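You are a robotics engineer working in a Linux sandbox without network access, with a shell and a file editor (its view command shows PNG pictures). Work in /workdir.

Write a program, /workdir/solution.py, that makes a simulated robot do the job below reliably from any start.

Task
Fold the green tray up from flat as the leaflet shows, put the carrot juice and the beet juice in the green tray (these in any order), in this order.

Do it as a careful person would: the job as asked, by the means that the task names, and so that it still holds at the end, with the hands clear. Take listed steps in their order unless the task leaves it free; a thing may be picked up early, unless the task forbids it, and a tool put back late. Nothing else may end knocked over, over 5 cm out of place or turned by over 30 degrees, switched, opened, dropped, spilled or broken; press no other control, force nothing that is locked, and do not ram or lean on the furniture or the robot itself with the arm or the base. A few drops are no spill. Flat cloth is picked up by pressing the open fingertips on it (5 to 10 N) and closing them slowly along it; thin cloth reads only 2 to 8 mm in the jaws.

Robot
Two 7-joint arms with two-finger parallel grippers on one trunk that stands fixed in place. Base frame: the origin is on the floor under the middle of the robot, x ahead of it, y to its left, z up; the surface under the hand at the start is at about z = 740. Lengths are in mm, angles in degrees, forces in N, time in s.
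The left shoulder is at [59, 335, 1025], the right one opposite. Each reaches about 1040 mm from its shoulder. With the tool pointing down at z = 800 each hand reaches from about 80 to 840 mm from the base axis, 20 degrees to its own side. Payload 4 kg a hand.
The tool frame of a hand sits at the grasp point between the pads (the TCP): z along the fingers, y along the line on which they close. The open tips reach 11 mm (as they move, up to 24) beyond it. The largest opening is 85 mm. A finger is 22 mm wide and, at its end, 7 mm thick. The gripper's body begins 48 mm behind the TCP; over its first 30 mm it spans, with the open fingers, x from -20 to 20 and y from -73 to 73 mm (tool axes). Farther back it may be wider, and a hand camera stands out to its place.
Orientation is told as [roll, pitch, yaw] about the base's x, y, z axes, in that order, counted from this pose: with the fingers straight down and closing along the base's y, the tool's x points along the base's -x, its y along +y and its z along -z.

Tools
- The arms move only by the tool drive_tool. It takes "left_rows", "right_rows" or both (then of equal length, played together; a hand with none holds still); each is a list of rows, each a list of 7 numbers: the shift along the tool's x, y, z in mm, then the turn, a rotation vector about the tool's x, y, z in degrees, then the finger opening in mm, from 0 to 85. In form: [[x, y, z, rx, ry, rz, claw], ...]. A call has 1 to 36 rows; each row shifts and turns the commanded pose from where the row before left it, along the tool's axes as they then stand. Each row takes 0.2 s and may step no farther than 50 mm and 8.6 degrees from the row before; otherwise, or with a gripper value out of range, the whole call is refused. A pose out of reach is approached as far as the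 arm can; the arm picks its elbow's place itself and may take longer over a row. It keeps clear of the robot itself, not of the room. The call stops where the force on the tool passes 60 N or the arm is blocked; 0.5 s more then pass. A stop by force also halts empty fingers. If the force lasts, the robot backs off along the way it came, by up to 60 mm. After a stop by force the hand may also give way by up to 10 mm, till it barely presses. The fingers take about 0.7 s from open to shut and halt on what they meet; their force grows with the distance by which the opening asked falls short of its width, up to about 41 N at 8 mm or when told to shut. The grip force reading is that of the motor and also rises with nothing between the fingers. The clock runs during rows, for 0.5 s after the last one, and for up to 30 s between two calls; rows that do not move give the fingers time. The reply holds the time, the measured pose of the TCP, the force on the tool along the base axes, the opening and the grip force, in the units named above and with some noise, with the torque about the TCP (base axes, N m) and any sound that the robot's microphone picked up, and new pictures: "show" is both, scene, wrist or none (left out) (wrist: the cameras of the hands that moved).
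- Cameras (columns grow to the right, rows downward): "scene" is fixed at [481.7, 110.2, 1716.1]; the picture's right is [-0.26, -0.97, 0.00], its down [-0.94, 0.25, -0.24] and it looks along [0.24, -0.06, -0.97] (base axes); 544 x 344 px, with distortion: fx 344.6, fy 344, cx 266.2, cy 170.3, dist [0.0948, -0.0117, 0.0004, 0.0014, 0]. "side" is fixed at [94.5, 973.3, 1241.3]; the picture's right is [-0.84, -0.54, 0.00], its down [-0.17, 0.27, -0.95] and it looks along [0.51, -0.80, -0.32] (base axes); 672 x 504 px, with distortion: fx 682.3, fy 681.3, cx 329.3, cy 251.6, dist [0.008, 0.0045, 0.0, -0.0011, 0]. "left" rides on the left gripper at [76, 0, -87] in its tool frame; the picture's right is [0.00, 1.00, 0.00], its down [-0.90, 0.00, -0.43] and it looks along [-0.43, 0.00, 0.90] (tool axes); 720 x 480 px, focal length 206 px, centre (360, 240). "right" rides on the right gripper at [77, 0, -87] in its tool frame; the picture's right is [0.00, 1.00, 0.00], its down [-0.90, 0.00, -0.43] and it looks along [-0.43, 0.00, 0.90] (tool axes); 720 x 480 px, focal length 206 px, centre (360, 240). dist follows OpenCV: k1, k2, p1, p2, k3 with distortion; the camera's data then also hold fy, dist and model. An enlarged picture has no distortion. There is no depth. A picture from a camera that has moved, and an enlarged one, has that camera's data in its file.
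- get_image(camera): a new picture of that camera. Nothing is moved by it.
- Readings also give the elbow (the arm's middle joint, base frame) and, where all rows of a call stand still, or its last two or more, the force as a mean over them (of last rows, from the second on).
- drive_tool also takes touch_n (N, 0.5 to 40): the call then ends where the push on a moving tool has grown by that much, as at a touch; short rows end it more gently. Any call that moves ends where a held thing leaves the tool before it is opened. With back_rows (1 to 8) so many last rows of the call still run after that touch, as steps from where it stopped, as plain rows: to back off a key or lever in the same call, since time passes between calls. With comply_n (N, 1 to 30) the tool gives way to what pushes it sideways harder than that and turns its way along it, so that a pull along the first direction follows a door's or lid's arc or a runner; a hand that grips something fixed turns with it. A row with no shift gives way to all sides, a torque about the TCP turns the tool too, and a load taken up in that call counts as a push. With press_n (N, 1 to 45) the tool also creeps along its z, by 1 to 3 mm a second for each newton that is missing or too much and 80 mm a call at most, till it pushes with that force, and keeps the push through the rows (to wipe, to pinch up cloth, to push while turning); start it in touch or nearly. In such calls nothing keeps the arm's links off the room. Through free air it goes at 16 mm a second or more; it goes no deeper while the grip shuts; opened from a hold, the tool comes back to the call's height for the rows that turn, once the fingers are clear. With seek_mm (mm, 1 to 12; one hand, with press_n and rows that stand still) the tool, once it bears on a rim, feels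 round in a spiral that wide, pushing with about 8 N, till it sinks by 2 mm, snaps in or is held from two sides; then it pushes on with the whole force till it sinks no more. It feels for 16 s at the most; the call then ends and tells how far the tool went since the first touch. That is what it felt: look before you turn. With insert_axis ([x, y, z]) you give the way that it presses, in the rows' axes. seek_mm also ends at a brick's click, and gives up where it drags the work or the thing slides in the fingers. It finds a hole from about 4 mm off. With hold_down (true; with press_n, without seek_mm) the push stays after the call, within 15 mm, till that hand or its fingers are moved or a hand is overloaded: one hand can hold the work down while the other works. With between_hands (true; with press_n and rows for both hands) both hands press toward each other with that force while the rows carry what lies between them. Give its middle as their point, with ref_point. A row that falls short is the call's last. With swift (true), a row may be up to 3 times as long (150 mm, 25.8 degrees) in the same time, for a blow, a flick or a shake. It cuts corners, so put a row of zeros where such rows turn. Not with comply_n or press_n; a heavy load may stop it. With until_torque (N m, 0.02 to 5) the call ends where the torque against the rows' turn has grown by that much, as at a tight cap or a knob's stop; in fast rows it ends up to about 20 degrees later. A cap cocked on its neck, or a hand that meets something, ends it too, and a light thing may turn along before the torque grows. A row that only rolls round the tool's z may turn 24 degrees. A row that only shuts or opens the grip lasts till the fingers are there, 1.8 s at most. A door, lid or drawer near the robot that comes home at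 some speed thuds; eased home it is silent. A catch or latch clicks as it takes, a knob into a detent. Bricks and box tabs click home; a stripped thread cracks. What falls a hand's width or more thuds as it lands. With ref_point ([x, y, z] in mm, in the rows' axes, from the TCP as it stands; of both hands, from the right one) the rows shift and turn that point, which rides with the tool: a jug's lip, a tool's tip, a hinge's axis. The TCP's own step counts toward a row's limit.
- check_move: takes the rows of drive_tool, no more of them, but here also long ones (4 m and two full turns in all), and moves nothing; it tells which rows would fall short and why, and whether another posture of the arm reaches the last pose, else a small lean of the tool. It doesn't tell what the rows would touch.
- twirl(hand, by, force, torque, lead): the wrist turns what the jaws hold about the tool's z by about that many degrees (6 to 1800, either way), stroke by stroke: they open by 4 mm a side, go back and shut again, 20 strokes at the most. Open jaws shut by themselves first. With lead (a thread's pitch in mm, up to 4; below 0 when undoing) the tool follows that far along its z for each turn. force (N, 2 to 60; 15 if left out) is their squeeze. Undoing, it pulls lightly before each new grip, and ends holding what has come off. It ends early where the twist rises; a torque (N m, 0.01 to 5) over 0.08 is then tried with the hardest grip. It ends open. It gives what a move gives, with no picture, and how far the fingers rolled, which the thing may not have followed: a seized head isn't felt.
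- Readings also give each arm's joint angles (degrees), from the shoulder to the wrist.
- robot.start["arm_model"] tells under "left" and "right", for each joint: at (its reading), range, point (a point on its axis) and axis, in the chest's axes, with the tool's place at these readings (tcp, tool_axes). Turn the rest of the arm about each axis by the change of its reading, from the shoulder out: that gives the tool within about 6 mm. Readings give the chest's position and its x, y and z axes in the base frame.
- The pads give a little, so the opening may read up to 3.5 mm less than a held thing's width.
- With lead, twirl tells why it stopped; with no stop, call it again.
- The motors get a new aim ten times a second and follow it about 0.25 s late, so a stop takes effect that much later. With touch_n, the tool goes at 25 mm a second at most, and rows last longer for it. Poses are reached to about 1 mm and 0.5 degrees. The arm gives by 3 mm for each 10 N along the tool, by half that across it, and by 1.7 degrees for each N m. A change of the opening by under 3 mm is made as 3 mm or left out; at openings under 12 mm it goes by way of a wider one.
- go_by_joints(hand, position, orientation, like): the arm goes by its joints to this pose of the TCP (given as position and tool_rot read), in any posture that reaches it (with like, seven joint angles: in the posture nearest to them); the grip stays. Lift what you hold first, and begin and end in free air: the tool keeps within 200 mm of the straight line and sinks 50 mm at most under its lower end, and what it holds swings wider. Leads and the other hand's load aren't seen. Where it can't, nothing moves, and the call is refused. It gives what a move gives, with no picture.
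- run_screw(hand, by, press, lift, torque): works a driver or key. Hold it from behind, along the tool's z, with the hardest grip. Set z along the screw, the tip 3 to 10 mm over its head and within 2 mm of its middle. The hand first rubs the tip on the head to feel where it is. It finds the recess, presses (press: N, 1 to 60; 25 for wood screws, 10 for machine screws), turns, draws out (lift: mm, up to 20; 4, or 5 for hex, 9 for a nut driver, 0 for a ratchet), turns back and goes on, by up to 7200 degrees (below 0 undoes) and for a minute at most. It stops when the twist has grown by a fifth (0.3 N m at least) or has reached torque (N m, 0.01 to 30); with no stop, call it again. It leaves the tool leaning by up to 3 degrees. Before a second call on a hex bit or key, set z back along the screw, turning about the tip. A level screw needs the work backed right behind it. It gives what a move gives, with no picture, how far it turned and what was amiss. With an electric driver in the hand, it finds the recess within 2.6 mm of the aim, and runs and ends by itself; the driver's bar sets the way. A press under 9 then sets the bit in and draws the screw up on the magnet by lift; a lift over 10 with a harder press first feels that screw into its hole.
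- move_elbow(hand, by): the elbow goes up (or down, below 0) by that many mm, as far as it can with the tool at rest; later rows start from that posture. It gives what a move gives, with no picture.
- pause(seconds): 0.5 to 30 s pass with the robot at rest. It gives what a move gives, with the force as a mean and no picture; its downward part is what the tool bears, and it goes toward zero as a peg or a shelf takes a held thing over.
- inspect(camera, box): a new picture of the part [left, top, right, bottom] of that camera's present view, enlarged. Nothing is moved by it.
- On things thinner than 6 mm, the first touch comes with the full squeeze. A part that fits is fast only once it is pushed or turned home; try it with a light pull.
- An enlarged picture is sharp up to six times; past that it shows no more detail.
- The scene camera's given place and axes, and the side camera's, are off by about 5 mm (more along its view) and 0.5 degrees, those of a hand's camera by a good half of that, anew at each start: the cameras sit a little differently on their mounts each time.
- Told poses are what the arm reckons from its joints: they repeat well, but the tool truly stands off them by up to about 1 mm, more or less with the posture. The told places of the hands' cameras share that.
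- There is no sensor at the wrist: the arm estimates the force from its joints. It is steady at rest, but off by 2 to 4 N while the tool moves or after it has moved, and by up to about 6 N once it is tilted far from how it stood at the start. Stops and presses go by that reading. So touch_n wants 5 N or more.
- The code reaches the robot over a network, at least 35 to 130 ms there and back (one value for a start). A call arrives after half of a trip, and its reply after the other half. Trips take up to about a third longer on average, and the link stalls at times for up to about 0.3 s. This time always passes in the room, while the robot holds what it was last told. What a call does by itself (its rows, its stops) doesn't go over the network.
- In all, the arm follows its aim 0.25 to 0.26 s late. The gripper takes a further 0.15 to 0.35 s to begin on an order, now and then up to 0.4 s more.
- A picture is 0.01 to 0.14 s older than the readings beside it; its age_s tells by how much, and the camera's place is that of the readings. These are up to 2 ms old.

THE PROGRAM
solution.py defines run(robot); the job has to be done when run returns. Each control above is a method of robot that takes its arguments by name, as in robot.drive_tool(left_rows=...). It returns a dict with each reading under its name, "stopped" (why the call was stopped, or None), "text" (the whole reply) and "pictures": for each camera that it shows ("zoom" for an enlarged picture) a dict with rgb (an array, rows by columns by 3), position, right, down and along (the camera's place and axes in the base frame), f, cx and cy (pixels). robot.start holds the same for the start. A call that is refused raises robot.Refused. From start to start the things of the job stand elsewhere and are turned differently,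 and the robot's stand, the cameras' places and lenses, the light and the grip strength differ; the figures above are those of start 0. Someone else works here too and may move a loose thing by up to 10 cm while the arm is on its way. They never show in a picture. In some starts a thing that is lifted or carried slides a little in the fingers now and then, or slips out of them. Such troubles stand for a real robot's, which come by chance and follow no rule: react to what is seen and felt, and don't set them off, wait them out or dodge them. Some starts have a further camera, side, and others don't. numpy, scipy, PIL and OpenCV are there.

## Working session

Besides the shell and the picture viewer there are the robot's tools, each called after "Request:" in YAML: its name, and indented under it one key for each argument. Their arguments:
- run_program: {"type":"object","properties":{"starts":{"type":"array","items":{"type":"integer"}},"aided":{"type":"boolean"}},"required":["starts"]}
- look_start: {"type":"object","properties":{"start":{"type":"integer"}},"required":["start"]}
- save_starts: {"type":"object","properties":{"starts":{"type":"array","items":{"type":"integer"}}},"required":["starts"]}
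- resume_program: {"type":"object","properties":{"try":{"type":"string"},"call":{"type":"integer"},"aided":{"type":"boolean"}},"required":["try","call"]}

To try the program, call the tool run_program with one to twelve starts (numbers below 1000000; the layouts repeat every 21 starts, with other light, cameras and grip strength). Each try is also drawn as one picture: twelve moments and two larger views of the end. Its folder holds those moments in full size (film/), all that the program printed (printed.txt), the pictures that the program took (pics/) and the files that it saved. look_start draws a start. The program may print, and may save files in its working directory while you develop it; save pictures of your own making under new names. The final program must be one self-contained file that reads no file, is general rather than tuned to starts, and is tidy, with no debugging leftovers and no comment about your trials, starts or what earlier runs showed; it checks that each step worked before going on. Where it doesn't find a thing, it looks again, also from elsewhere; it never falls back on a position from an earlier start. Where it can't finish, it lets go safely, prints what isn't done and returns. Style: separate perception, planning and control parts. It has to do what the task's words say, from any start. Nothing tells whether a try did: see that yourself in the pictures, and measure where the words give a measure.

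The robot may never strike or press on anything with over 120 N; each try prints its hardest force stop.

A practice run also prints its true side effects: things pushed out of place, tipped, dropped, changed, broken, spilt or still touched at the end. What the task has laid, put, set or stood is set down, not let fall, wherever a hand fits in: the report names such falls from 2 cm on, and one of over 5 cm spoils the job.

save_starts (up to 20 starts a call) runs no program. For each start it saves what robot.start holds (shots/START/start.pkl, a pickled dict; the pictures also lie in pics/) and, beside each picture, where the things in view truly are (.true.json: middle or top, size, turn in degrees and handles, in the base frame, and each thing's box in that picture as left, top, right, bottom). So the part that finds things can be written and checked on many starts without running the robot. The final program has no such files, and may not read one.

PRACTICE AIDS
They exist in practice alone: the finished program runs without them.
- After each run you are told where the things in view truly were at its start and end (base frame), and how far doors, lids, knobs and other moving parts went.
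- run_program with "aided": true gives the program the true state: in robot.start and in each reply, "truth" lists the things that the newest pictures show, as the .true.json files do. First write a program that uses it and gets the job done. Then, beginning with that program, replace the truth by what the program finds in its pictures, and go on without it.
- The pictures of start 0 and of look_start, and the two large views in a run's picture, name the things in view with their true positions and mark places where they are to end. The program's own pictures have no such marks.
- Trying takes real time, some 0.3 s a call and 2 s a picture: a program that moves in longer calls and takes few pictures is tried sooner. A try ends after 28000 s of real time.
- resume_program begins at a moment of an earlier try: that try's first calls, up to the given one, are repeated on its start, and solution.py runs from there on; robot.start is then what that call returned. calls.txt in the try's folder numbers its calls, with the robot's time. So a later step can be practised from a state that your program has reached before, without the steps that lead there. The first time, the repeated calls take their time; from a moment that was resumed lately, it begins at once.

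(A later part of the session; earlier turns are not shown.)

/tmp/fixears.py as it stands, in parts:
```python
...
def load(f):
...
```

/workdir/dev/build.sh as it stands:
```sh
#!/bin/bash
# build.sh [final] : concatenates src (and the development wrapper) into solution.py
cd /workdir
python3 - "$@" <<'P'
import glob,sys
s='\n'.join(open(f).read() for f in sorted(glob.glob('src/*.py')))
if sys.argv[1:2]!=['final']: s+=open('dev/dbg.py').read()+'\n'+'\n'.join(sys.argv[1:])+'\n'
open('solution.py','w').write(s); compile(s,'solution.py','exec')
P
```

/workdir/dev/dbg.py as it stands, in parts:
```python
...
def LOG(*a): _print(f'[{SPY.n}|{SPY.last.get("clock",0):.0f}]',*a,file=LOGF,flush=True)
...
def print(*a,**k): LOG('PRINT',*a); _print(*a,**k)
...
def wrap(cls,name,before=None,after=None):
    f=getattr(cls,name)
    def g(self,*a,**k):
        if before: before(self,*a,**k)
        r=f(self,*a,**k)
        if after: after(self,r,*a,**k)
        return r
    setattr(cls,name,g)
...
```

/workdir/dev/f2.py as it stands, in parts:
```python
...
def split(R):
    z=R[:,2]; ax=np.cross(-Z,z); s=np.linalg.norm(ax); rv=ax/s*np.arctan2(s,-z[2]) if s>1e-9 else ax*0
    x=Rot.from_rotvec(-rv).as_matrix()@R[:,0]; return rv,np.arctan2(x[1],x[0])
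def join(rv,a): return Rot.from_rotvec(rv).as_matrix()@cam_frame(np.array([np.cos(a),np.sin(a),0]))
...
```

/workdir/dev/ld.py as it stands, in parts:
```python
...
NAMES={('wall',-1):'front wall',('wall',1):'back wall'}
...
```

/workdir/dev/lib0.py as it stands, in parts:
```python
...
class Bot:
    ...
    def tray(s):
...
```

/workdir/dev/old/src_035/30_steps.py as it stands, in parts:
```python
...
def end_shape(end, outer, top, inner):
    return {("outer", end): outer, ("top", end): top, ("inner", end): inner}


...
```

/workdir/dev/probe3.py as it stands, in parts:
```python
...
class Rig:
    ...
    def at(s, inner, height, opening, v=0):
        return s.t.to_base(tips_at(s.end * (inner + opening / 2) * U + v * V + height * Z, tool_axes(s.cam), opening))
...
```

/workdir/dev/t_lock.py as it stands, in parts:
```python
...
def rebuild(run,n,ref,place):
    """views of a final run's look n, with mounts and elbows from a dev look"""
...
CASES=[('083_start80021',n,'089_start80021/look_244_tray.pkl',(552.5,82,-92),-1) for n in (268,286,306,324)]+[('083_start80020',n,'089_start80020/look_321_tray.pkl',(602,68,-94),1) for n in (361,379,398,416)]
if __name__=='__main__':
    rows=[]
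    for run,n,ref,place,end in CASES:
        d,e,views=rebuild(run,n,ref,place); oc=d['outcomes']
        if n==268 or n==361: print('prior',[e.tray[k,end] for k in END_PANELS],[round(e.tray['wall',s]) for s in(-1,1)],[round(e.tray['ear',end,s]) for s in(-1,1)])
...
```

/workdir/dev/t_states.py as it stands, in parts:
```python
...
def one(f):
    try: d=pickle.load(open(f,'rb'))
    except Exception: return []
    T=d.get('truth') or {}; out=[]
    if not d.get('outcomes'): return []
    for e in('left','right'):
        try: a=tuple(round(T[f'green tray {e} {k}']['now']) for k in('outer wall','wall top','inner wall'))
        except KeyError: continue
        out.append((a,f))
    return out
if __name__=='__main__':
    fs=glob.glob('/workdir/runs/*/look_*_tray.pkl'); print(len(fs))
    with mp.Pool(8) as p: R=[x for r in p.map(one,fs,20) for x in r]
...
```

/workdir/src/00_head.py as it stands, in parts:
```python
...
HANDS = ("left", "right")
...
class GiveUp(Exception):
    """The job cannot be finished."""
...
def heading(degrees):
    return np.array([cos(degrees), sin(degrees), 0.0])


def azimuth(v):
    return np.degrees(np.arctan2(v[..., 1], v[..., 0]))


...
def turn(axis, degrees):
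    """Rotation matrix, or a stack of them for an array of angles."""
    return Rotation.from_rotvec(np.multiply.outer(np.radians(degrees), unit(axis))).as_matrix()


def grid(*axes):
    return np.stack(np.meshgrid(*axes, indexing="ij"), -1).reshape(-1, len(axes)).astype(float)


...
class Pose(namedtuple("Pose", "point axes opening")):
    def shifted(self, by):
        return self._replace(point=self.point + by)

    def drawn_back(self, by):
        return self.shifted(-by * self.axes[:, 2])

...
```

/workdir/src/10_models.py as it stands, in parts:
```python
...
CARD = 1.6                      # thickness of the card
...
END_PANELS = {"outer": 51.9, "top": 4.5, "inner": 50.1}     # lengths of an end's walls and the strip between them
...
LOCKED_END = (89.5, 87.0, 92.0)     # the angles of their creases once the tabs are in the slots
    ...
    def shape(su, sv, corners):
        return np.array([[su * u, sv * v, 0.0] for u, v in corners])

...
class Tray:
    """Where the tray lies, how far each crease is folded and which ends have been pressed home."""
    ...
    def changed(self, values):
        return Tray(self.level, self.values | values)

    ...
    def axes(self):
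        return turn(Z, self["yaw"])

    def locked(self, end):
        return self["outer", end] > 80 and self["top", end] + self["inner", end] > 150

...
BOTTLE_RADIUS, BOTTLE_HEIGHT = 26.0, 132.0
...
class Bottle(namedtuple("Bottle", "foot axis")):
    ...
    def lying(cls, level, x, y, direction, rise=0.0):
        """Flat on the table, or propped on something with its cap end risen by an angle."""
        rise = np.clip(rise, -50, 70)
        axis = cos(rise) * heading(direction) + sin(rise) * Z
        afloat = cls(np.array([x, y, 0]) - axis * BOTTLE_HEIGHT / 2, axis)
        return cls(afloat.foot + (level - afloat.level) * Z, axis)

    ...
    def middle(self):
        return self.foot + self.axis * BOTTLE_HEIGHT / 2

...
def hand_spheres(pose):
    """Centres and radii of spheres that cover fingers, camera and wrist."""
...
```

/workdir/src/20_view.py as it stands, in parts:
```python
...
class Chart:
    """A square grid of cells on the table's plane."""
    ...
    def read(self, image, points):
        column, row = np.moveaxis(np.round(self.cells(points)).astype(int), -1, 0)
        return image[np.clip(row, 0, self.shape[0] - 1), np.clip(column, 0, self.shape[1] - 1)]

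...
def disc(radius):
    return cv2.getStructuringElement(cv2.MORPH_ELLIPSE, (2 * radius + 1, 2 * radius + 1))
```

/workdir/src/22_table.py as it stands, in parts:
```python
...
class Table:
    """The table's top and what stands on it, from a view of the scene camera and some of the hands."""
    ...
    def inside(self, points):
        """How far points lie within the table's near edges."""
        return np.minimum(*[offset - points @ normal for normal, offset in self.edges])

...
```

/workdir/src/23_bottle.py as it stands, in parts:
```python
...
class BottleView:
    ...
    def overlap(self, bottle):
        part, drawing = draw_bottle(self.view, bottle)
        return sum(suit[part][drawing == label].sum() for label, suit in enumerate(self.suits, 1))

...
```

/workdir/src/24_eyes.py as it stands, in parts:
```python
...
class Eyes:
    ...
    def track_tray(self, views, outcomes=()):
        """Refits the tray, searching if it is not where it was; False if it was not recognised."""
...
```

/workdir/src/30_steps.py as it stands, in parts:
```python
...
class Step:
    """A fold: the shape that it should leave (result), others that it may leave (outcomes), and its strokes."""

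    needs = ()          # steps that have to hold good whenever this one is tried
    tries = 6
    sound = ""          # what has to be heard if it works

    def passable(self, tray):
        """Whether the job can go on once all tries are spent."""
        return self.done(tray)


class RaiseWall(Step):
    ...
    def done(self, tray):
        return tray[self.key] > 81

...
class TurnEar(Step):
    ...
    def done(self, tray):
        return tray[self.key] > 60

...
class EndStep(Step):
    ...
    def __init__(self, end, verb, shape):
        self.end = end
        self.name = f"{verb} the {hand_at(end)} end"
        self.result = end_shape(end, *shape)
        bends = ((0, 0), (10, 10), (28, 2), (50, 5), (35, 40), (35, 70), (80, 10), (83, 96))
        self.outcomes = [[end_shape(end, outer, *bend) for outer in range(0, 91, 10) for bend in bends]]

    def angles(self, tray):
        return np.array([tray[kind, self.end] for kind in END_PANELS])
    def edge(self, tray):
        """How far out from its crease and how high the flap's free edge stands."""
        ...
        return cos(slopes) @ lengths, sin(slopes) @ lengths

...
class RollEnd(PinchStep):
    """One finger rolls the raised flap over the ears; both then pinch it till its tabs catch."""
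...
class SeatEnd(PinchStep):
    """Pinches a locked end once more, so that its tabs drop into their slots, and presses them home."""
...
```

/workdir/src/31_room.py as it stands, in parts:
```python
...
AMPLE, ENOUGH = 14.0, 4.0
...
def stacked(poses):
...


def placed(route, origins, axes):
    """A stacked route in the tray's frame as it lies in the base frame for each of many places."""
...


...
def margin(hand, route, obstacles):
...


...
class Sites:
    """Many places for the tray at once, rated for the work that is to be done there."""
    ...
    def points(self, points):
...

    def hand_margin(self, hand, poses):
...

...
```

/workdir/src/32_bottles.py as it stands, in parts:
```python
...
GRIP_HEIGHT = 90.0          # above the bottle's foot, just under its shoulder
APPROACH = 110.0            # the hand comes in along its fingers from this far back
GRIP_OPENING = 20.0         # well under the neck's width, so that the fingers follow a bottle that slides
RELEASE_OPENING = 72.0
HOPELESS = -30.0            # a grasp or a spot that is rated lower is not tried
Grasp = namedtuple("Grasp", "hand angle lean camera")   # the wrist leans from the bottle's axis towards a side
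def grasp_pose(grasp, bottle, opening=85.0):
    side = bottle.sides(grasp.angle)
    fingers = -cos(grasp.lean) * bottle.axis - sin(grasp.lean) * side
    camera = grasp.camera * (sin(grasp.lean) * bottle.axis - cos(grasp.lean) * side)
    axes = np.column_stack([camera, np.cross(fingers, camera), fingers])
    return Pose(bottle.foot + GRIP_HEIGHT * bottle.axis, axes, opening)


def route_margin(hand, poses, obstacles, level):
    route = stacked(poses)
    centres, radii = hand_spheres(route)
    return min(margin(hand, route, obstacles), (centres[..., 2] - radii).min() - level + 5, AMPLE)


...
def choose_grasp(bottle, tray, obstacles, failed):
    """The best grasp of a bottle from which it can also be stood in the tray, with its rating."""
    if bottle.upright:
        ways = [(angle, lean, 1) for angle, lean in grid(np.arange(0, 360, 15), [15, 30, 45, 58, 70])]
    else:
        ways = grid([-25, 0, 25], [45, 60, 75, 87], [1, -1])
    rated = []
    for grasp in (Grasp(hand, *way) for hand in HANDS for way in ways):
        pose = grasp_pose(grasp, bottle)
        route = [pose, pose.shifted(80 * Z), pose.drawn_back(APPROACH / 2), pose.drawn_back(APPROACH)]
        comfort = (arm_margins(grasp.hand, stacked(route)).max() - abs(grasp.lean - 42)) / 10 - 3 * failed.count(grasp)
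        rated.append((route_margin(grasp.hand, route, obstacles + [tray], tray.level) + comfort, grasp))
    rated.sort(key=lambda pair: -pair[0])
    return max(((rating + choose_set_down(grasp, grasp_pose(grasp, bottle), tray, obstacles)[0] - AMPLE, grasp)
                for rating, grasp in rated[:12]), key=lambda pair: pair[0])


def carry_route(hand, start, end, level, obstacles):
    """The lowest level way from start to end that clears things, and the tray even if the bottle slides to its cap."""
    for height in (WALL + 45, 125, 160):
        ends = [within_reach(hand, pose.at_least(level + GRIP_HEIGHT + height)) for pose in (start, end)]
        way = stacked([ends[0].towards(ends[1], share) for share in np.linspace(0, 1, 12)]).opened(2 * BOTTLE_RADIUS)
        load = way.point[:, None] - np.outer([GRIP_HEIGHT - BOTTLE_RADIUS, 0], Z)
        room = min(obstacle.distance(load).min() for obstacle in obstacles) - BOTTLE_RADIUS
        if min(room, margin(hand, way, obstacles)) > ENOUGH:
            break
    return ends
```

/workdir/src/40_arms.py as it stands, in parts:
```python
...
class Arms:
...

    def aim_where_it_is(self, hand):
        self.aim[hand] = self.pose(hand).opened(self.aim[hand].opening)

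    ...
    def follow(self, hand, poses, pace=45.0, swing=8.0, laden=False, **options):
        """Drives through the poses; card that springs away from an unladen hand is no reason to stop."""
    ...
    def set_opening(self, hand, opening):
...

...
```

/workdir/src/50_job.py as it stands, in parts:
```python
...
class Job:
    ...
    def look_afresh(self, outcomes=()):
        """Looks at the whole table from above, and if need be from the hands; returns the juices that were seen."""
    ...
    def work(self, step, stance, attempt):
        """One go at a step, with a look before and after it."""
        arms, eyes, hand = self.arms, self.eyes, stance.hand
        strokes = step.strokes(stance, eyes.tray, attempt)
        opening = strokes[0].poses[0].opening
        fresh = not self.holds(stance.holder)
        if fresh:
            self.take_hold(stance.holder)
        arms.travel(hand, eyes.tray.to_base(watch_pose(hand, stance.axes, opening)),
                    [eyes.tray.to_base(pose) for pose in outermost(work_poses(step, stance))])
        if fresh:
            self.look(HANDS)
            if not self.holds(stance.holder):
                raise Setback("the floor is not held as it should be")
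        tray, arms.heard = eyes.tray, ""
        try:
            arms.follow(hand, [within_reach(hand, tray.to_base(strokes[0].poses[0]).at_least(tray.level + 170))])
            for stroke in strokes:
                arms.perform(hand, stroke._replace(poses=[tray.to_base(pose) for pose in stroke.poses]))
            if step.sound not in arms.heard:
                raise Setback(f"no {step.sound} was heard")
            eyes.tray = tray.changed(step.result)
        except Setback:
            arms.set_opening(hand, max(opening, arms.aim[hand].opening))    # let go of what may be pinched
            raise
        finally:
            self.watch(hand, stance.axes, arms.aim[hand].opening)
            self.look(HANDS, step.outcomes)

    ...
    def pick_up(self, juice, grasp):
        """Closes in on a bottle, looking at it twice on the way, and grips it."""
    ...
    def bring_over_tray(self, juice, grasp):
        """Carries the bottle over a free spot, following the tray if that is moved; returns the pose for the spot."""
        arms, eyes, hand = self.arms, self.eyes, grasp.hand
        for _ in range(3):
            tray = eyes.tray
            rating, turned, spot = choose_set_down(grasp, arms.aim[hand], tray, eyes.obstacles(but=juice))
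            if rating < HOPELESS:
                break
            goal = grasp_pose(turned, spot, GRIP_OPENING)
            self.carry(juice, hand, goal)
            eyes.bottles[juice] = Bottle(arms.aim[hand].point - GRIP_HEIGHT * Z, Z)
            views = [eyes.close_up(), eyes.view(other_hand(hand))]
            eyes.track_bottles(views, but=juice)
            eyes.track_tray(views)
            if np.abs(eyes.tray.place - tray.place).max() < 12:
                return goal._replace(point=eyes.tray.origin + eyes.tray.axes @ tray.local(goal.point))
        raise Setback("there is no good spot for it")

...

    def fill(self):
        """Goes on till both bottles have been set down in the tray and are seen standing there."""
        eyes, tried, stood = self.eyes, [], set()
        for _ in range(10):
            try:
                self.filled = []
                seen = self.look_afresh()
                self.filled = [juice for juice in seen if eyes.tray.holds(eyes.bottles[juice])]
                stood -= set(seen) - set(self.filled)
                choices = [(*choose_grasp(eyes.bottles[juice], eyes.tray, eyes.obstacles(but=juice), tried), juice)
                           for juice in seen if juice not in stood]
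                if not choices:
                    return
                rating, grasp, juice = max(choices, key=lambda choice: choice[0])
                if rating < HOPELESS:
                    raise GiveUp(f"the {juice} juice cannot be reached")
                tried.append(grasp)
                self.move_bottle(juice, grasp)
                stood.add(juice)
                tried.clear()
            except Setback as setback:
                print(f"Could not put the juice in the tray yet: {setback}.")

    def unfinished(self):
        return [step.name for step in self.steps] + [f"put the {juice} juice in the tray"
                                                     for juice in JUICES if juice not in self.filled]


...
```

```bash
cd /workdir && python3 - <<'P'
import re
p='src/30_steps.py'; s=open(p).read()
old='''        bends = ((0, 0), (10, 10), (28, 2), (50, 5), (35, 40), (35, 70), (80, 10), (83, 96))
        self.outcomes = [[end_shape(end, outer, *bend) for outer in range(0, 91, 10) for bend in bends]]
'''
new='''        bends = ((0, 0), (10, 10), (28, 2), (50, 5), (35, 40), (35, 70), (80, 10), (83, 96))
        sprung = [end_shape(end, outer, *bend) for outer in range(0, 71, 10) for bend in bends]
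        self.outcomes = [sprung + [end_shape(end, *LOCKED_END)]]    # only its tabs keep an end upright
'''
assert old in s; open(p,'w').write(s.replace(old,new))
p='src/50_job.py'; s=open(p).read()
s=s.replace('''        tray, arms.heard = eyes.tray, ""
''','''        tray = eyes.tray
''').replace('''            if step.sound not in arms.heard:
''','''            if step.sound and not arms.has_heard(step.sound):
''')
open(p,'w').write(s)
p='src/40_arms.py'; s=open(p).read()
s=s.replace('''    def aim_where_it_is(self, hand):
''','''    def has_heard(self, sound):
        """Whether a sound came in any move since this was last asked."""
        heard, self.heard = self.heard, ""
        return sound in heard

    def aim_where_it_is(self, hand):
''')
open(p,'w').write(s)
p='src/30_steps.py'; s=open(p).read()
s=s.replace('''    sound = ""          # what has to be heard if it works
''','''    sound = ""          # what has to be heard, in this step or in those that lead up to it
''')
open(p,'w').write(s)
P
cat > dev/t_lock2.py <<'E'
src=open('/workdir/dev/t_lock.py').read().split("if __name__")[0]; exec(src)
import multiprocessing as mp
def judge(e,views,end,tag,truth=None,prior=None):
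    oc=RollEnd(end).outcomes
    if prior: e.tray=e.tray.changed(end_shape(end,*prior))
    ok=e.track_tray(views,oc); t=e.tray
    tt=t; sc=np.array([overlap(views,tt.changed(c)) for c in oc[0]])
    return tag,ok,t.locked(end),np.array([t[k,end] for k in END_PANELS]),int(sc[-1]-sc[:-1].max()),truth
def case(a):
    (run,n,ref,place,end),prior=a
    d,e,views=rebuild(run,n,ref,place); return judge(e,views,end,f'{run} {n} {prior}',prior=prior)
def saved(f):
    try: d,e,views=load(f)
    except Exception: return None
    oc=d.get('outcomes')
    if not oc or not any(k[0]=='outer' for k in oc[0][0]): return None
    end=[k[1] for k in oc[0][0]][0]
    try: tr=np.array([d['truth']['green tray '+NAMES[k,end]]['now'] for k in END_PANELS])
    except KeyError: return None
    return judge(e,views,end,f[14:],tr)
if __name__=='__main__':
    with mp.Pool(8) as p:
        for r in p.map(case,[(c,pr) for c in CASES for pr in (None,(40,5,3))]): print(*r)
        R=[r for r in p.map(saved,glob.glob('/workdir/runs/*/look_*_tray.pkl'),10) if r]
    L=[r for r in R if r[5][0]>85 and r[5][1:].sum()>150]; N=[r for r in R if not(r[5][0]>85 and r[5][1:].sum()>150)]
    print('locked',len(L),'margins',np.percentile([r[4] for r in L],[0,5,50])); print('unlocked',len(N),np.percentile([r[4] for r in N],[50,95,100]))
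    for r in L:
        if not r[2]: print('MISS',*r)
    for r in N:
        if r[2]: print('FALSE',*r)
E
time python3 dev/t_lock2.py
```

```text
083_start80021 268 None True True [89.5 87.  92. ] 2235 None
083_start80021 268 (40, 5, 3) True True [89.5 87.  92. ] 2235 None
083_start80021 286 None True True [89.5 87.  92. ] 2218 None
083_start80021 286 (40, 5, 3) True True [89.5 87.  92. ] 2218 None
083_start80021 306 None True True [89.5 87.  92. ] 2017 None
083_start80021 306 (40, 5, 3) True True [89.5 87.  92. ] 2017 None
083_start80021 324 None True True [89.5 87.  92. ] 2045 None
083_start80021 324 (40, 5, 3) True True [89.5 87.  92. ] 2045 None
083_start80020 361 None True True [89.5 87.  92. ] 1812 None
083_start80020 361 (40, 5, 3) True True [89.5 87.  92. ] 1812 None
083_start80020 379 None True True [89.5 87.  92. ] 1836 None
083_start80020 379 (40, 5, 3) True True [89.5 87.  92. ] 1836 None
083_start80020 398 None True True [89.5 87.  92. ] 1731 None
083_start80020 398 (40, 5, 3) True True [89.5 87.  92. ] 1731 None
083_start80020 416 None True True [89.5 87.  92. ] 1774 None
083_start80020 416 (40, 5, 3) True True [89.5 87.  92. ] 1774 None
locked 124 margins [1541.  1584.8 2074.5]
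unlocked 139 [-8272.  -2612.4  2489. ]
FALSE 029_start16/look_259_tray.pkl True True [89.5 87.  92. ] 2489 [0.  1.1 0.1]
FALSE 029_start0/look_302_tray.pkl True True [89.5 87.  92. ] -25 [81.2 18.5 48.9]
FALSE 029_start0/look_319_tray.pkl True True [89.5 87.  92. ] 2137 [87.  17.  47.1]
real	2m2.014s
user	3m56.922s
sys	0m3.612s
```

```bash
cd /workdir && cat src/22_table.py; cat > dev/t_reach.py <<'E'
exec(open('/workdir/dev/ld.py').read())
def pose_of(hand,angle,lean,camera,skew,height,b,opening):
    p=grasp_pose(Grasp(hand,angle,lean,camera),b,opening)
    return Pose(b.foot+height*b.axis,turn(Z,skew)@p.axes,opening)
class Far:
    def distance(s,p): return np.full(p.shape[:-1],999.)
def best(b,fam,opening=85):
    out=-999
    for hand in HANDS:
        P=[pose_of(hand,a,l,c,sk,h,b,opening) for a,l,c,sk,h in fam]
        R=Pose(np.array([[p.point,p.drawn_back(110).point] for p in P]),np.array([[p.axes]*2 for p in P]),opening)
        cs,rs=hand_spheres(R); m=np.minimum(margin(hand,R,[Far()]),(cs[...,2]-rs).min((-1,-2))-740+5)
        out=max(out,m.max())
    return out
F={'now':[(a,l,c,0,90) for a in(-25,0,25) for l in(45,60,75,87) for c in(1,-1)],
 'both':[(a,l,c,0,90 if l<90 else 32) for a in(-20,0,20) for l in(35,45,60,87,120,135,145) for c in(1,-1)],
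 'skew20':[(a,l,c,s,85 if l<90 else 36) for a in(-15,0,15) for l in(35,45,60,120,135,145) for c in(1,-1) for s in(-20,0,20)],
 'skew30':[(a,l,c,s,85 if l<90 else 36) for a in(-15,0,15) for l in(35,45,60,120,135,145) for c in(1,-1) for s in(-30,0,30)]}
def row(a):
    k,x,y=a; return np.mean([best(Bottle.lying(740,x,y,d),F[k])>0 for d in range(0,360,15)])
import multiprocessing as mp
xs=(720,760,800,840,880,920,960); ys=(0,100,200)
with mp.Pool(8) as p:
    for k in F:
        r=np.reshape(p.map(row,[(k,x,y) for y in ys for x in xs]),(3,-1)); print(k,xs); print((100*r).round())
E
time python3 dev/t_reach.py
```

```text
# ======================================================================== perception: the table

class Table:
    """The table's top and what stands on it, from a view of the scene camera and some of the hands."""

    def __init__(self, view, hand_views, tray):
        self.level = tray.level
        self.chart = chart = Chart(tray.level, 3.0)
        self.view = view
        card = cv2.dilate(chart.lay(view, tray_silhouette(view, tray)).astype(np.uint8), disc(3))
        seen = chart.lay(view, view.covered, 1.0) == 0
        wood = self.wood_like(seen & (cv2.dilate(card, disc(10)) > card))
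        wood = cv2.morphologyEx(wood.astype(np.uint8), cv2.MORPH_OPEN, disc(3))
        _, labels = cv2.connectedComponents(wood | card)
        wood[labels != chart.read(labels, tray.origin)] = 0
        self.edges = self.near_edges([view, *hand_views], cv2.dilate(wood, disc(4)) > card, tray)
        far = np.linalg.norm(chart.points - tray.origin, axis=-1) > 260
        self.things = (self.inside(chart.points) > 12) & (wood == 0) & (card == 0) & (seen | far)
        self.leave_out([])

    def wood_like(self, beside):
        """Cells of the colour that prevails beside the tray."""
        view = self.view
        warmth, tint, red = (cv2.GaussianBlur(self.chart.lay(view, image), (0, 0), 1.0) for image in
                             (view.red - view.blue, view.red + view.blue - 2 * view.green, view.logs[..., 0]))
        usual = np.percentile(warmth[beside], 60)
        bright = red > np.median(red[beside]) - 0.1
        slack = np.select([red > np.log(245), bright], [0.22, 0.16], 0.075)     # glare makes wood look paler
        return (warmth > usual - slack) & (warmth < usual + 0.25) & (np.abs(tint - np.median(tint[beside])) < 0.12)

    def colour_steps(self, view, region):
        """The cells of a region at which a view's colour changes abruptly, and the direction of that change."""
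        colour = np.dstack([cv2.medianBlur(self.chart.lay(view, image), 5)
                            for image in (view.red, view.green, 2 * (view.red - view.blue))])
        slopes = np.stack(np.gradient(cv2.GaussianBlur(colour, (0, 0), 1.0), axis=(0, 1)), -1)
        sizes = np.linalg.norm(slopes, axis=-1)
        size = sizes.max(-1)
        seen = cv2.dilate(self.chart.lay(view, view.covered, 1.0), disc(4)) == 0
        steep = region & seen & (size > 0.025) & (size > 0.7 * cv2.dilate(size, disc(2)))
        return self.chart.points[steep], azimuth(slopes[steep][np.arange(steep.sum()), sizes[steep].argmax(-1)])

    def near_edges(self, views, region, tray):
        """Outward normal and offset of the two edges that meet in the corner nearest the robot.

        They are the straight colour steps that all views agree on; what lies on the floor shifts from view to view.
        """
        points, directions = map(np.concatenate, zip(*[self.colour_steps(view, region) for view in views]))

        def edge(direction):
            offsets = points[np.abs(sin(directions - direction)) < 0.2] @ heading(direction)
            bins = (tray.outlines()[0] @ heading(direction)).max() + np.arange(0, 600)
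            support = (1 - np.abs(offsets - bins[:, None]) / 5).clip(0).sum(1)
            return support.max(), heading(direction), bins[support.argmax()]

        front = max(np.arange(150, 240, 0.5), key=lambda a: edge(a)[0] + edge(a - 90)[0])
        return [edge(front)[1:], edge(front - 90)[1:]]

    def leave_out(self, bottles):
        """Works out the distance to the things without these bottles, which are tracked by themselves."""
        mask = np.zeros(self.view.shape, np.uint8)
        for bottle in bottles:
            part, drawing = draw_bottle(self.view, bottle)
            mask[part] |= drawing
        self.things &= cv2.dilate(self.chart.lay(self.view, mask > 0), disc(5)) == 0
        things = cv2.morphologyEx(self.things.astype(np.uint8), cv2.MORPH_OPEN, disc(2))
        outside, inside = (cv2.distanceTransform(m, cv2.DIST_L2, 5) for m in (1 - things, things))
        self.distances = (outside - inside) * self.chart.cell

    def inside(self, points):
        """How far points lie within the table's near edges."""
        return np.minimum(*[offset - points @ normal for normal, offset in self.edges])

    def distance(self, points):
        """Distance to the things, taken to be 80 mm high at their rims and to rise steeply to 280 mm."""
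        aside, height = self.chart.read(self.distances, points), points[..., 2] - self.level
        return np.maximum(np.maximum(aside, height - 280), (height - 80 + 2 * aside) / np.sqrt(5))
now (720, 760, 800, 840, 880, 920, 960)
[[54. 54. 46. 46. 38. 29. 17.]
 [62. 54. 46. 42. 38. 25. 21.]
 [92. 54. 42. 42. 33. 25. 21.]]
both (720, 760, 800, 840, 880, 920, 960)
[[100. 100. 100. 100.  92.  83.  75.]
 [100. 100. 100. 100. 100.  83.  67.]
 [100. 100. 100. 100. 100.  83.  67.]]
skew20 (720, 760, 800, 840, 880, 920, 960)
[[100. 100. 100. 100. 100.  92.  92.]
 [100. 100. 100. 100. 100. 100.  83.]
 [100. 100. 100. 100. 100.  83.  83.]]
skew30 (720, 760, 800, 840, 880, 920, 960)
[[100. 100. 100. 100. 100. 100.  92.]
 [100. 100. 100. 100. 100. 100.  88.]
 [100. 100. 100. 100. 100. 100.  83.]]
real	0m16.137s
user	0m31.715s
sys	0m0.073s
```

```bash
cd /workdir && python3 - <<'P'
p='src/32_bottles.py'; s=open(p).read()
def rep(a,b):
    global s
    assert s.count(a)==1,a
    s=s.replace(a,b)
rep('''APPROACH = 110.0  ''','''FOOT_GRIP = 32.0            # likewise, where the wrist leans over the foot of a lying bottle
APPROACH = 110.0  ''')
rep('''    return Pose(bottle.foot + GRIP_HEIGHT * bottle.axis, axes, opening)


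def route_margin(hand, poses, obstacles, level):
    route = stacked(poses)
    centres, radii = hand_spheres(route)
    return min(margin(hand, route, obstacles), (centres[..., 2] - radii).min() - level + 5, AMPLE)
''','''    return Pose(bottle.foot + (GRIP_HEIGHT if grasp.lean < 90 else FOOT_GRIP) * bottle.axis, axes, opening)


def grasp_route(grasp, bottle):
    pose = grasp_pose(grasp, bottle)
    return [pose, pose.shifted(80 * Z), pose.drawn_back(APPROACH / 2), pose.drawn_back(APPROACH)]


def all_grasps(angles, leans, cameras=(1, -1)):
    return [Grasp(hand, *way) for hand in HANDS for way in grid(angles, leans, cameras)]


def route_margin(hand, poses, obstacles, level):
    route = stacked(poses)
    centres, radii = hand_spheres(route)
    return min(margin(hand, route, obstacles), (centres[..., 2] - radii).min() - level + 5, AMPLE)
''')
rep('''        ways = [(angle, lean, 1) for angle, lean in grid(np.arange(0, 360, 15), [15, 30, 45, 58, 70])]
    else:
        ways = grid([-25, 0, 25], [45, 60, 75, 87], [1, -1])
    rated = []
    for grasp in (Grasp(hand, *way) for hand in HANDS for way in ways):
        pose = grasp_pose(grasp, bottle)
        route = [pose, pose.shifted(80 * Z), pose.drawn_back(APPROACH / 2), pose.drawn_back(APPROACH)]
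''','''        grasps = all_grasps(np.arange(0, 360, 15), [15, 30, 45, 58, 70], [1])
    else:
        grasps = all_grasps([-25, 0, 25], [45, 60, 75, 87])
    rated = []
    for grasp in grasps:
        route = grasp_route(grasp, bottle)
''')
rep('''def carry_route(''','''def lying_room(sites):
    """How far a bottle that lies at each site is from things and from the table's edge."""
    spine = sites.points(np.outer(np.linspace(-45, 45, 4), U) + BOTTLE_RADIUS * Z)
    distances = [obstacle.distance(spine) for obstacle in sites.obstacles] + [sites.table.inside(spine) - 25]
    return np.min(distances, (0, 2)) - BOTTLE_RADIUS


def choose_drag(bottle, tray, table, obstacles, failed):
    """A grasp by which to drag a lying bottle to where it is easier to stand up, and the bottle there; or None."""
    model, here = Bottle.lying(0.0, 0, 0, 0), np.array([*bottle.middle[:2], azimuth(bottle.axis)])
    obstacles = obstacles + [tray]

    def way(moves):
        return [Sites(here + share * moves, table, obstacles) for share in np.linspace(0, 1, 7)]

    def ease(sites):
        return np.max([sites.hand_margin(grasp.hand, grasp_route(grasp, model)).clip(None, 2 * AMPLE)
                       for grasp in all_grasps([0], [60])], 0)

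    moves = grid(np.arange(-210, 31, 30), np.arange(-150, 151, 30), np.arange(-100, 101, 20))
    rooms = np.array([lying_room(sites) for sites in way(moves)])
    moves = moves[(rooms.min(0) > np.minimum(rooms[0] - 2, 8)) & (rooms[-1] > 20)]
    gains = ease(way(moves)[-1]) - ease(way(np.zeros((1, 3)))[0]) - np.linalg.norm(moves, axis=1) / 30
    moves, gains, choices = moves[gains > 0], gains[gains > 0], []
    for grasp in all_grasps([-20, 0, 20], [35, 45, 60, 87, 120, 135, 145]) if len(moves) else ():
        start, pose = grasp_pose(grasp, bottle), grasp_pose(grasp, model)
        spare = route_margin(grasp.hand, [start, start.drawn_back(APPROACH)], obstacles, tray.level)
        if spare > -ENOUGH:
            routes = [placed(stacked([pose, pose.drawn_back(APPROACH)]), at.origins, at.axes) for at in way(moves)]
            route = Pose(np.hstack([r.point for r in routes]), np.hstack([r.axes for r in routes]), pose.opening)
            spares = np.minimum(margin(grasp.hand, route, obstacles), spare)
            ratings = np.where(spares > -ENOUGH, gains + 2 * spares - 15 * failed.count(grasp), -np.inf)
            choices.append((ratings.max(), grasp, Bottle.lying(tray.level, *(here + moves[ratings.argmax()]))))
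    rating, *drag = max(choices, key=lambda choice: choice[0], default=(-np.inf,))
    return drag if rating > -np.inf else None


def carry_route(''')
open(p,'w').write(s)

p='src/50_job.py'; s=open(p).read()
rep('''    def fill(self):
''','''    def drag(self, juice, grasp, goal):
        """Draws a lying bottle just over the table till it lies as the goal does."""
        arms, hand = self.arms, grasp.hand
        self.pick_up(juice, grasp)
        pose = grasp_pose(grasp, goal, GRIP_OPENING)
        try:
            arms.follow(hand, [arms.aim[hand].shifted(5 * Z), pose.shifted(5 * Z), pose, pose], 12, 4, laden=True)
            self.eyes.bottles[juice] = goal
        finally:
            arms.set_opening(hand, RELEASE_OPENING)
            arms.follow(hand, [arms.aim[hand].drawn_back(APPROACH)], 20)

    def fill(self):
''')
rep('''                if rating < HOPELESS:
                    raise GiveUp(f"the {juice} juice cannot be reached")
''','''                bottle = eyes.bottles[juice]
                if rating < 0 and not bottle.upright:
                    drag = choose_drag(bottle, eyes.tray, eyes.table, eyes.obstacles(but=juice), tried)
                    if drag:
                        tried.append(drag[0])
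                        self.drag(juice, *drag)
                        continue
                if rating < HOPELESS:
                    raise GiveUp(f"the {juice} juice cannot be reached")
''')
rep("        for _ in range(10):\n            try:\n                self.filled = []","        for _ in range(14):\n            try:\n                self.filled = []")
rep('''        return [step.name for step in self.steps] + [f"put the {juice} juice in the tray"
                                                     for juice in JUICES if juice not in self.filled]
''','''        steps = self.steps or [step for step in (SeatEnd(-1), SeatEnd(1)) if not step.done(self.eyes.tray)]
        return [step.name for step in steps] + [f"put the {juice} juice in the tray"
                                                for juice in JUICES if juice not in self.filled]
''')
open(p,'w').write(s)
P
cat > dev/t_drag.py <<'E'
exec(open('/workdir/dev/ld.py').read())
import multiprocessing as mp, os
def scene(run):
    d=pickle.load(open(sorted(glob.glob(f'/workdir/runs/{run}/look_*_tray.pkl'))[-1],'rb')); tray=Tray(d['level'],d['tray'])
    t=Table.__new__(Table); t.level=d['level']; t.chart=Chart(t.level,3.0); t.things,t.edges=pickle.load(open(f'/workdir/runs/{run}/table.pkl','rb'))
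    th=cv2.morphologyEx(t.things.astype(np.uint8),cv2.MORPH_OPEN,disc(2)); o,i=(cv2.distanceTransform(m,cv2.DIST_L2,5) for m in(1-th,th)); t.distances=(o-i)*3
    return tray,t
def one(a):
    run,x,y,dr=a; tray,t=scene(run); other=Bottle(tray.origin+tray.axes@[47,0,CARD],Z); obs=[t,other]
    b=Bottle.lying(t.level,x,y,dr); log=[]; tm=0
    if lying_room(Sites(np.array([[x,y,dr]],float),t,obs+[tray]))[0]<-3: return a,'-',log,0
    for k in range(4):
        r,g=choose_grasp(b,tray,obs,[])
        if r>=0: return a,str(k),log,tm
        t0=time.time(); d=choose_drag(b,tray,t,obs,[]); tm=max(tm,time.time()-t0)
        if not d: return a,('X' if r<HOPELESS else 'x' if r<-8 else 'o'),log+[round(r)],tm
        b=d[1]; log.append((tuple(d[0]),b.middle[:2].round(),round(azimuth(b.axis))))
    return a,'L',log,tm
if __name__=='__main__':
    for run in sys.argv[1:]:
        A=[(run,x,y,d) for x,y in ((720,-50),(780,100),(800,-60),(888,20),(880,-120),(870,130),(930,0)) for d in range(0,360,20)]
        with mp.Pool(8) as p: R=p.map(one,A)
        print(run,scene(run)[0].place,'time',max(r[3] for r in R))
        for i in range(0,len(R),18): print(R[i][0][1:3],' '.join(r[1] for r in R[i:i+18]))
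        pickle.dump(R,open('/tmp/R.pkl','wb'))
E
nproc; time python3 dev/t_drag.py 089_start80020; ls runs/*/table.pkl | tail -12
```

```text
2
089_start80020 [599.   57.6 -93.8] time 4.791045904159546
(720, -50) 1 1 1 1 1 1 1 0 0 0 1 1 0 0 0 1 1 1
(780, 100) 1 1 1 1 1 0 0 0 0 0 0 0 0 0 1 1 1 1
(800, -60) 1 1 1 1 1 0 0 0 0 0 0 0 0 0 1 1 1 1
(888, 20) 1 1 1 1 1 1 0 0 0 0 0 0 0 1 1 1 1 1
(880, -120) 1 1 1 1 1 o 1 0 0 0 0 0 0 1 1 1 1 1
(870, 130) 1 1 - - - - - - 0 0 0 - - - - - - 1
(930, 0) 1 1 1 1 X x 1 0 0 0 0 0 1 x X 1 1 1
runs/074_start101/table.pkl
runs/074_start103/table.pkl
runs/074_start105/table.pkl
runs/074_start106/table.pkl
runs/074_start120/table.pkl
runs/074_start30/table.pkl
runs/074_start70011/table.pkl
runs/074_start70018/table.pkl
runs/075_start101/table.pkl
runs/076_start101/table.pkl
runs/089_start80020/table.pkl
runs/089_start80021/table.pkl
real	1m19.456s
user	2m33.899s
sys	0m1.730s
```

```bash
cd /workdir && cat >> dev/dbg.py <<'E'
wrap(Job,'drag',before=lambda s,j,g,b:LOG('drag',j,s.eyes.bottles[j].middle,round(azimuth(s.eyes.bottles[j].axis)),'->',b.middle,round(azimuth(b.axis))))
E
dev/build.sh "RESUME=('089_start80020/look_333_tray.pkl',16)"
```

```text
(no output)
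```

Request:
resume_program:
  try: "083_start80020"
  call: 467
  aided: true

```text
start 80020: the program ran to its end; ended at 1075 s after 110 calls; force stops 0; side effects: none; picture: runs/091_start80020/film.png
truly, at the start (base frame, mm): green tray middle [659.0, -50.0, 741.0], turned -62.0 degrees; carrot juice middle [886.0, 129.0, 806.0], turned -114.0 degrees; green tray inside top [662.0, -48.0, 742.0], turned -62.0 degrees; beet juice middle [891.0, -93.0, 806.0], turned -107.0 degrees; green tray left inner wall middle [577.0, 103.0, 741.0], turned to -0.0 degrees (shut 90.0, open 0.0); green tray left wall top middle [590.0, 78.0, 741.0], turned to -0.0 degrees (shut 90.0, open 0.0); green tray left outer wall middle [603.0, 53.0, 741.0], turned to 0.0 degrees (shut 90.0, open 0.0); green tray front wall middle [587.0, -89.0, 741.0], turned to -0.0 degrees (shut 90.0, open 0.0); green tray left front ear middle [535.0, 11.0, 741.0], turned to -0.0 degrees (shut 90.0, open 0.0); green tray left back ear middle [676.0, 88.0, 741.0], turned to 0.0 degrees (shut 90.0, open 0.0); green tray right front ear middle [642.0, -187.0, 741.0], turned to -0.0 degrees (shut 90.0, open 0.0); green tray right outer wall middle [714.0, -153.0, 741.0], turned to 0.0 degrees (shut 90.0, open 0.0); juicing bowl middle [690.0, -329.0, 776.0], turned 0.0 degrees; green tray right wall top middle [728.0, -178.0, 741.0], turned to -0.0 degrees (shut 90.0, open 0.0)
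truly, at the end (base frame, mm): green tray middle [602.0, 68.0, 741.0], turned -94.0 degrees; carrot juice middle [597.0, 22.0, 808.0], turned -113.0 degrees; green tray inside top [606.0, 68.0, 742.0], turned -94.0 degrees; beet juice middle [589.0, 114.0, 808.0], turned -131.0 degrees; green tray left wall top middle [608.0, 157.0, 793.0], turned to 88.7 degrees (shut 90.0, open 0.0); green tray left front ear middle [576.0, 159.0, 766.0], turned to 89.5 degrees (shut 90.0, open 0.0); wiper cage middle [625.0, -463.0, 765.0], turned -90.0 degrees; green tray left outer wall middle [608.0, 159.0, 767.0], turned to 89.5 degrees (shut 90.0, open 0.0); green tray left inner wall middle [607.0, 154.0, 768.0], turned to 90.5 degrees (shut 90.0, open 0.0); green tray left back ear middle [639.0, 155.0, 766.0], turned to 89.5 degrees (shut 90.0, open 0.0); green tray front wall middle [546.0, 72.0, 767.0], turned to 89.5 degrees (shut 90.0, open 0.0); juicing bowl middle [690.0, -329.0, 776.0], turned 0.0 degrees; green tray right wall top middle [596.0, -20.0, 793.0], turned to 89.5 degrees (shut 90.0, open 0.0); green tray right front ear middle [565.0, -18.0, 766.0], turned to 89.5 degrees (shut 90.0, open 0.0); green tray right outer wall middle [596.0, -23.0, 767.0], turned to 89.5 degrees (shut 90.0, open 0.0); green tray right inner wall middle [597.0, -18.0, 767.0], turned to 90.9 degrees (shut 90.0, open 0.0)
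truly, parts that move: green tray left inner wall turns from 90 (shut) to 0 (open) degrees: -0 at the start, -0.2 to 106.8 on the way, 90.5 at the end; green tray left wall top turns from 90 (shut) to 0 (open) degrees: -0 at the start, -0.4 to 102.9 on the way, 88.7 at the end; green tray left outer wall turns from 90 (shut) to 0 (open) degrees: 0 at the start, 0 to 90.4 on the way, 89.5 at the end; green tray front wall turns from 90 (shut) to 0 (open) degrees: -0 at the start, -0 to 164.3 on the way, 89.5 at the end; green tray left front ear turns from 90 (shut) to 0 (open) degrees: -0 at the start, -74.9 to 161.9 on the way, 89.5 at the end; green tray left back ear turns from 90 (shut) to 0 (open) degrees: 0 at the start, -74.3 to 161 on the way, 89.5 at the end; green tray right front ear turns from 90 (shut) to 0 (open) degrees: -0 at the start, -74.9 to 169.2 on the way, 89.5 at the end; green tray right outer wall turns from 90 (shut) to 0 (open) degrees: 0 at the start, 0 to 90.5 on the way, 89.5 at the end
The tray is folded and holds both juices.
```

```bash
cd /workdir && cut -c1-190 $(ls -d runs/*_start80020 | tail -1)/log.txt
```

```text
[2|858]  bottle carrot True [598.2  17.5 806.2]  like 0.37 [-0.8 -3.5] 0
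[2|858]  bottle beet False [888.2 -93.5 806.2]  like 0.00 [   0.2 -113.5] 90
[2|858]  tray 0.89 [601.3  67.  -93.7] err[-0.7 -1.   0.3] FW=88/90 BW=88/90 LFE=90/90 LBE=90/90 LOW=90/90 LWT=87/89 LIW=92/90 RFE=90/90 RBE=90 ROW=90/90 RWT=87/90 RIW=92
[3|858]  bottle beet True [881.3  16.7 778. ] LYING like 0.78 [-6.7 -3.3] 90
[3|858]  tray 0.84 [602.3  67.2 -93.2] err[ 0.3 -0.8  0.8]
[8|869]  tray 0.78 [602.3  68.8 -93.3] err[0.3 0.8 0.7] RBE=90/90 RIW=92/91
[13|881]  bottle beet True [885.1  16.7 767.2] LYING like 0.81 [-2.9 -3.3] 90
[13|881]  tray 0.78 [601.6  67.7 -93.5] err[-0.4 -0.3  0.5]
[13|881] pick carrot Grasp(hand='right', angle=np.float64(180.0), lean=np.float64(45.0), camera=np.float64(1.0))
[23|905]  feel False -6.3 [-1.1, 0.0, 1.4]
[24|908]  grip 49.1 32.7
[28|911]  bottle carrot False [598.7  20.8 902.7]  like 0.00 [ 0.7 -0.2] 0
[30|911]  held [ 0.1  0.1 -0.1] 0 49.1
[32|917]  feel True 0.0 [-0.6, 0.6, 0.1]
[34|920]  placed [47.  -0.   1.6]
[38|934]  bottle carrot False [597.6  21.7 807.8]  like -0.00 [ 0.6 -0.3] 0
[38|934]  bottle beet True [884.   19.  775.9] LYING like 0.83 [-4. -1.] 90
[38|934]  tray 0.83 [602.3  67.  -93.2] err[ 0.3 -1.   0.8]
[43|943]  tray 0.78 [602.4  68.5 -93.3] err[0.4 0.5 0.7]
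[48|955]  tray 0.79 [601.3  67.8 -93.9] err[-0.7 -0.2  0.1]
[48|955] drag beet [883.2  19.3 770.3] 26 -> [ 673.2 -130.7  766.2] -74
[48|955] pick beet Grasp(hand='left', angle=np.float64(-20.0), lean=np.float64(120.0), camera=np.float64(1.0))
[56|972]  bottle beet True [887.   20.8 767.2] LYING like 0.79 [-1.   0.8] 90
[58|976]  feel False -6.4 [-0.7, -0.3, 2.1]
[59|978]  grip 49.6 32.1
[66|995]  bottle beet True [ 665.  -133.7  766.2] LYING like 0.81 [-0.   0.3] 90
[66|995]  tray 0.84 [602.5  66.9 -93.2] err[ 0.5 -1.1  0.8]
[71|1005]  tray 0.80 [602.4  68.8 -93.2] err[0.4 0.8 0.8]
[76|1016]  tray 0.81 [601.5  67.8 -93.6] err[-0.5 -0.2  0.4]
[76|1016] pick beet Grasp(hand='right', angle=np.float64(0.0), lean=np.float64(60.0), camera=np.float64(-1.0))
[86|1029]  feel False -8.5 [-0.4, -2.9, 1.1]
[87|1032]  grip 49.1 29.2
[94|1044]  bottle beet False [590.5 115.6 966.2]  like 0.58 [-0.5  0.6] 1
[94|1044]  tray 0.79 [601.2  67.  -93.2] err[-0.8 -1.   0.8]
[96|1044]  held [ 0.8 -0.3 -1.5] 1 49.1
[98|1053]  feel True 2.6 [-0.7, -0.9, 1.7]
[100|1056]  placed [-47.  -14.    1.6]
[104|1064]  bottle beet True [589.2 113.  806.2]  like 0.44 [ 0.2 -1. ] 0
[104|1064]  tray 0.71 [602.4  65.9 -93.5] err[ 0.4 -2.1  0.5]
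[109|1073]  tray 0.64 [602.5  68.5 -93.6] err[0.5 0.5 0.4]
[109|1073] PRINT The tray is folded and holds both juices.
[110|1073] end [602.5  68.5 -93.6] err[0.5 0.5 0.4] FW=88/90 BW=88/90 LFE=90/90 LBE=90/90 LOW=90/90 LWT=87/89 LIW=92/90 RFE=90/90 RBE=90/90 ROW=90/90 RWT=87/90 RIW=92/91 real 195s cpu 19s
```

```bash
cd /workdir && cat > dev/e_topple.py <<'E'
_fill=Job.fill
def fill(s):
    e,a=s.eyes,s.arms; rng=np.random.default_rng(int(e.tray['x']*1000)%100000)
    for j in JUICES:
        s.look_afresh(); b=e.bottles[j]; obs=e.obstacles(but=j)
        r,g=choose_grasp(b,e.tray,obs,[]); p=grasp_pose(g,b)
        for ang in rng.uniform(-130,130,60):
            d=heading(ang); rim=b.foot+24*d; R=turn(np.cross(Z,d),24)
            q=Pose(rim+R@(p.point-rim)+Z,R@p.axes,GRIP_OPENING); m=b.foot+95*d
            if lying_room(Sites(np.array([[*m[:2],ang]]),e.table,obs+[e.tray]))[0]>10 and route_margin(g.hand,[q,q.drawn_back(120)],obs,a.level)>0: break
        else: LOG('no topple',j); continue
        try:
            s.pick_up(j,g); a.follow(g.hand,[q],8,4); a.set_opening(g.hand,85); a.follow(g.hand,[a.aim[g.hand].drawn_back(120)],30)
        except Setback as x: LOG('harness',x); a.set_opening(g.hand,85)
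        a.robot.pause(seconds=3); LOG('TOPPLED',j,round(ang))
    LOG('HARNESS OVER')
    _fill(s)
Job.fill=fill
E
dev/build.sh "$(cat dev/e_topple.py)"
```

```text
(no output)
```

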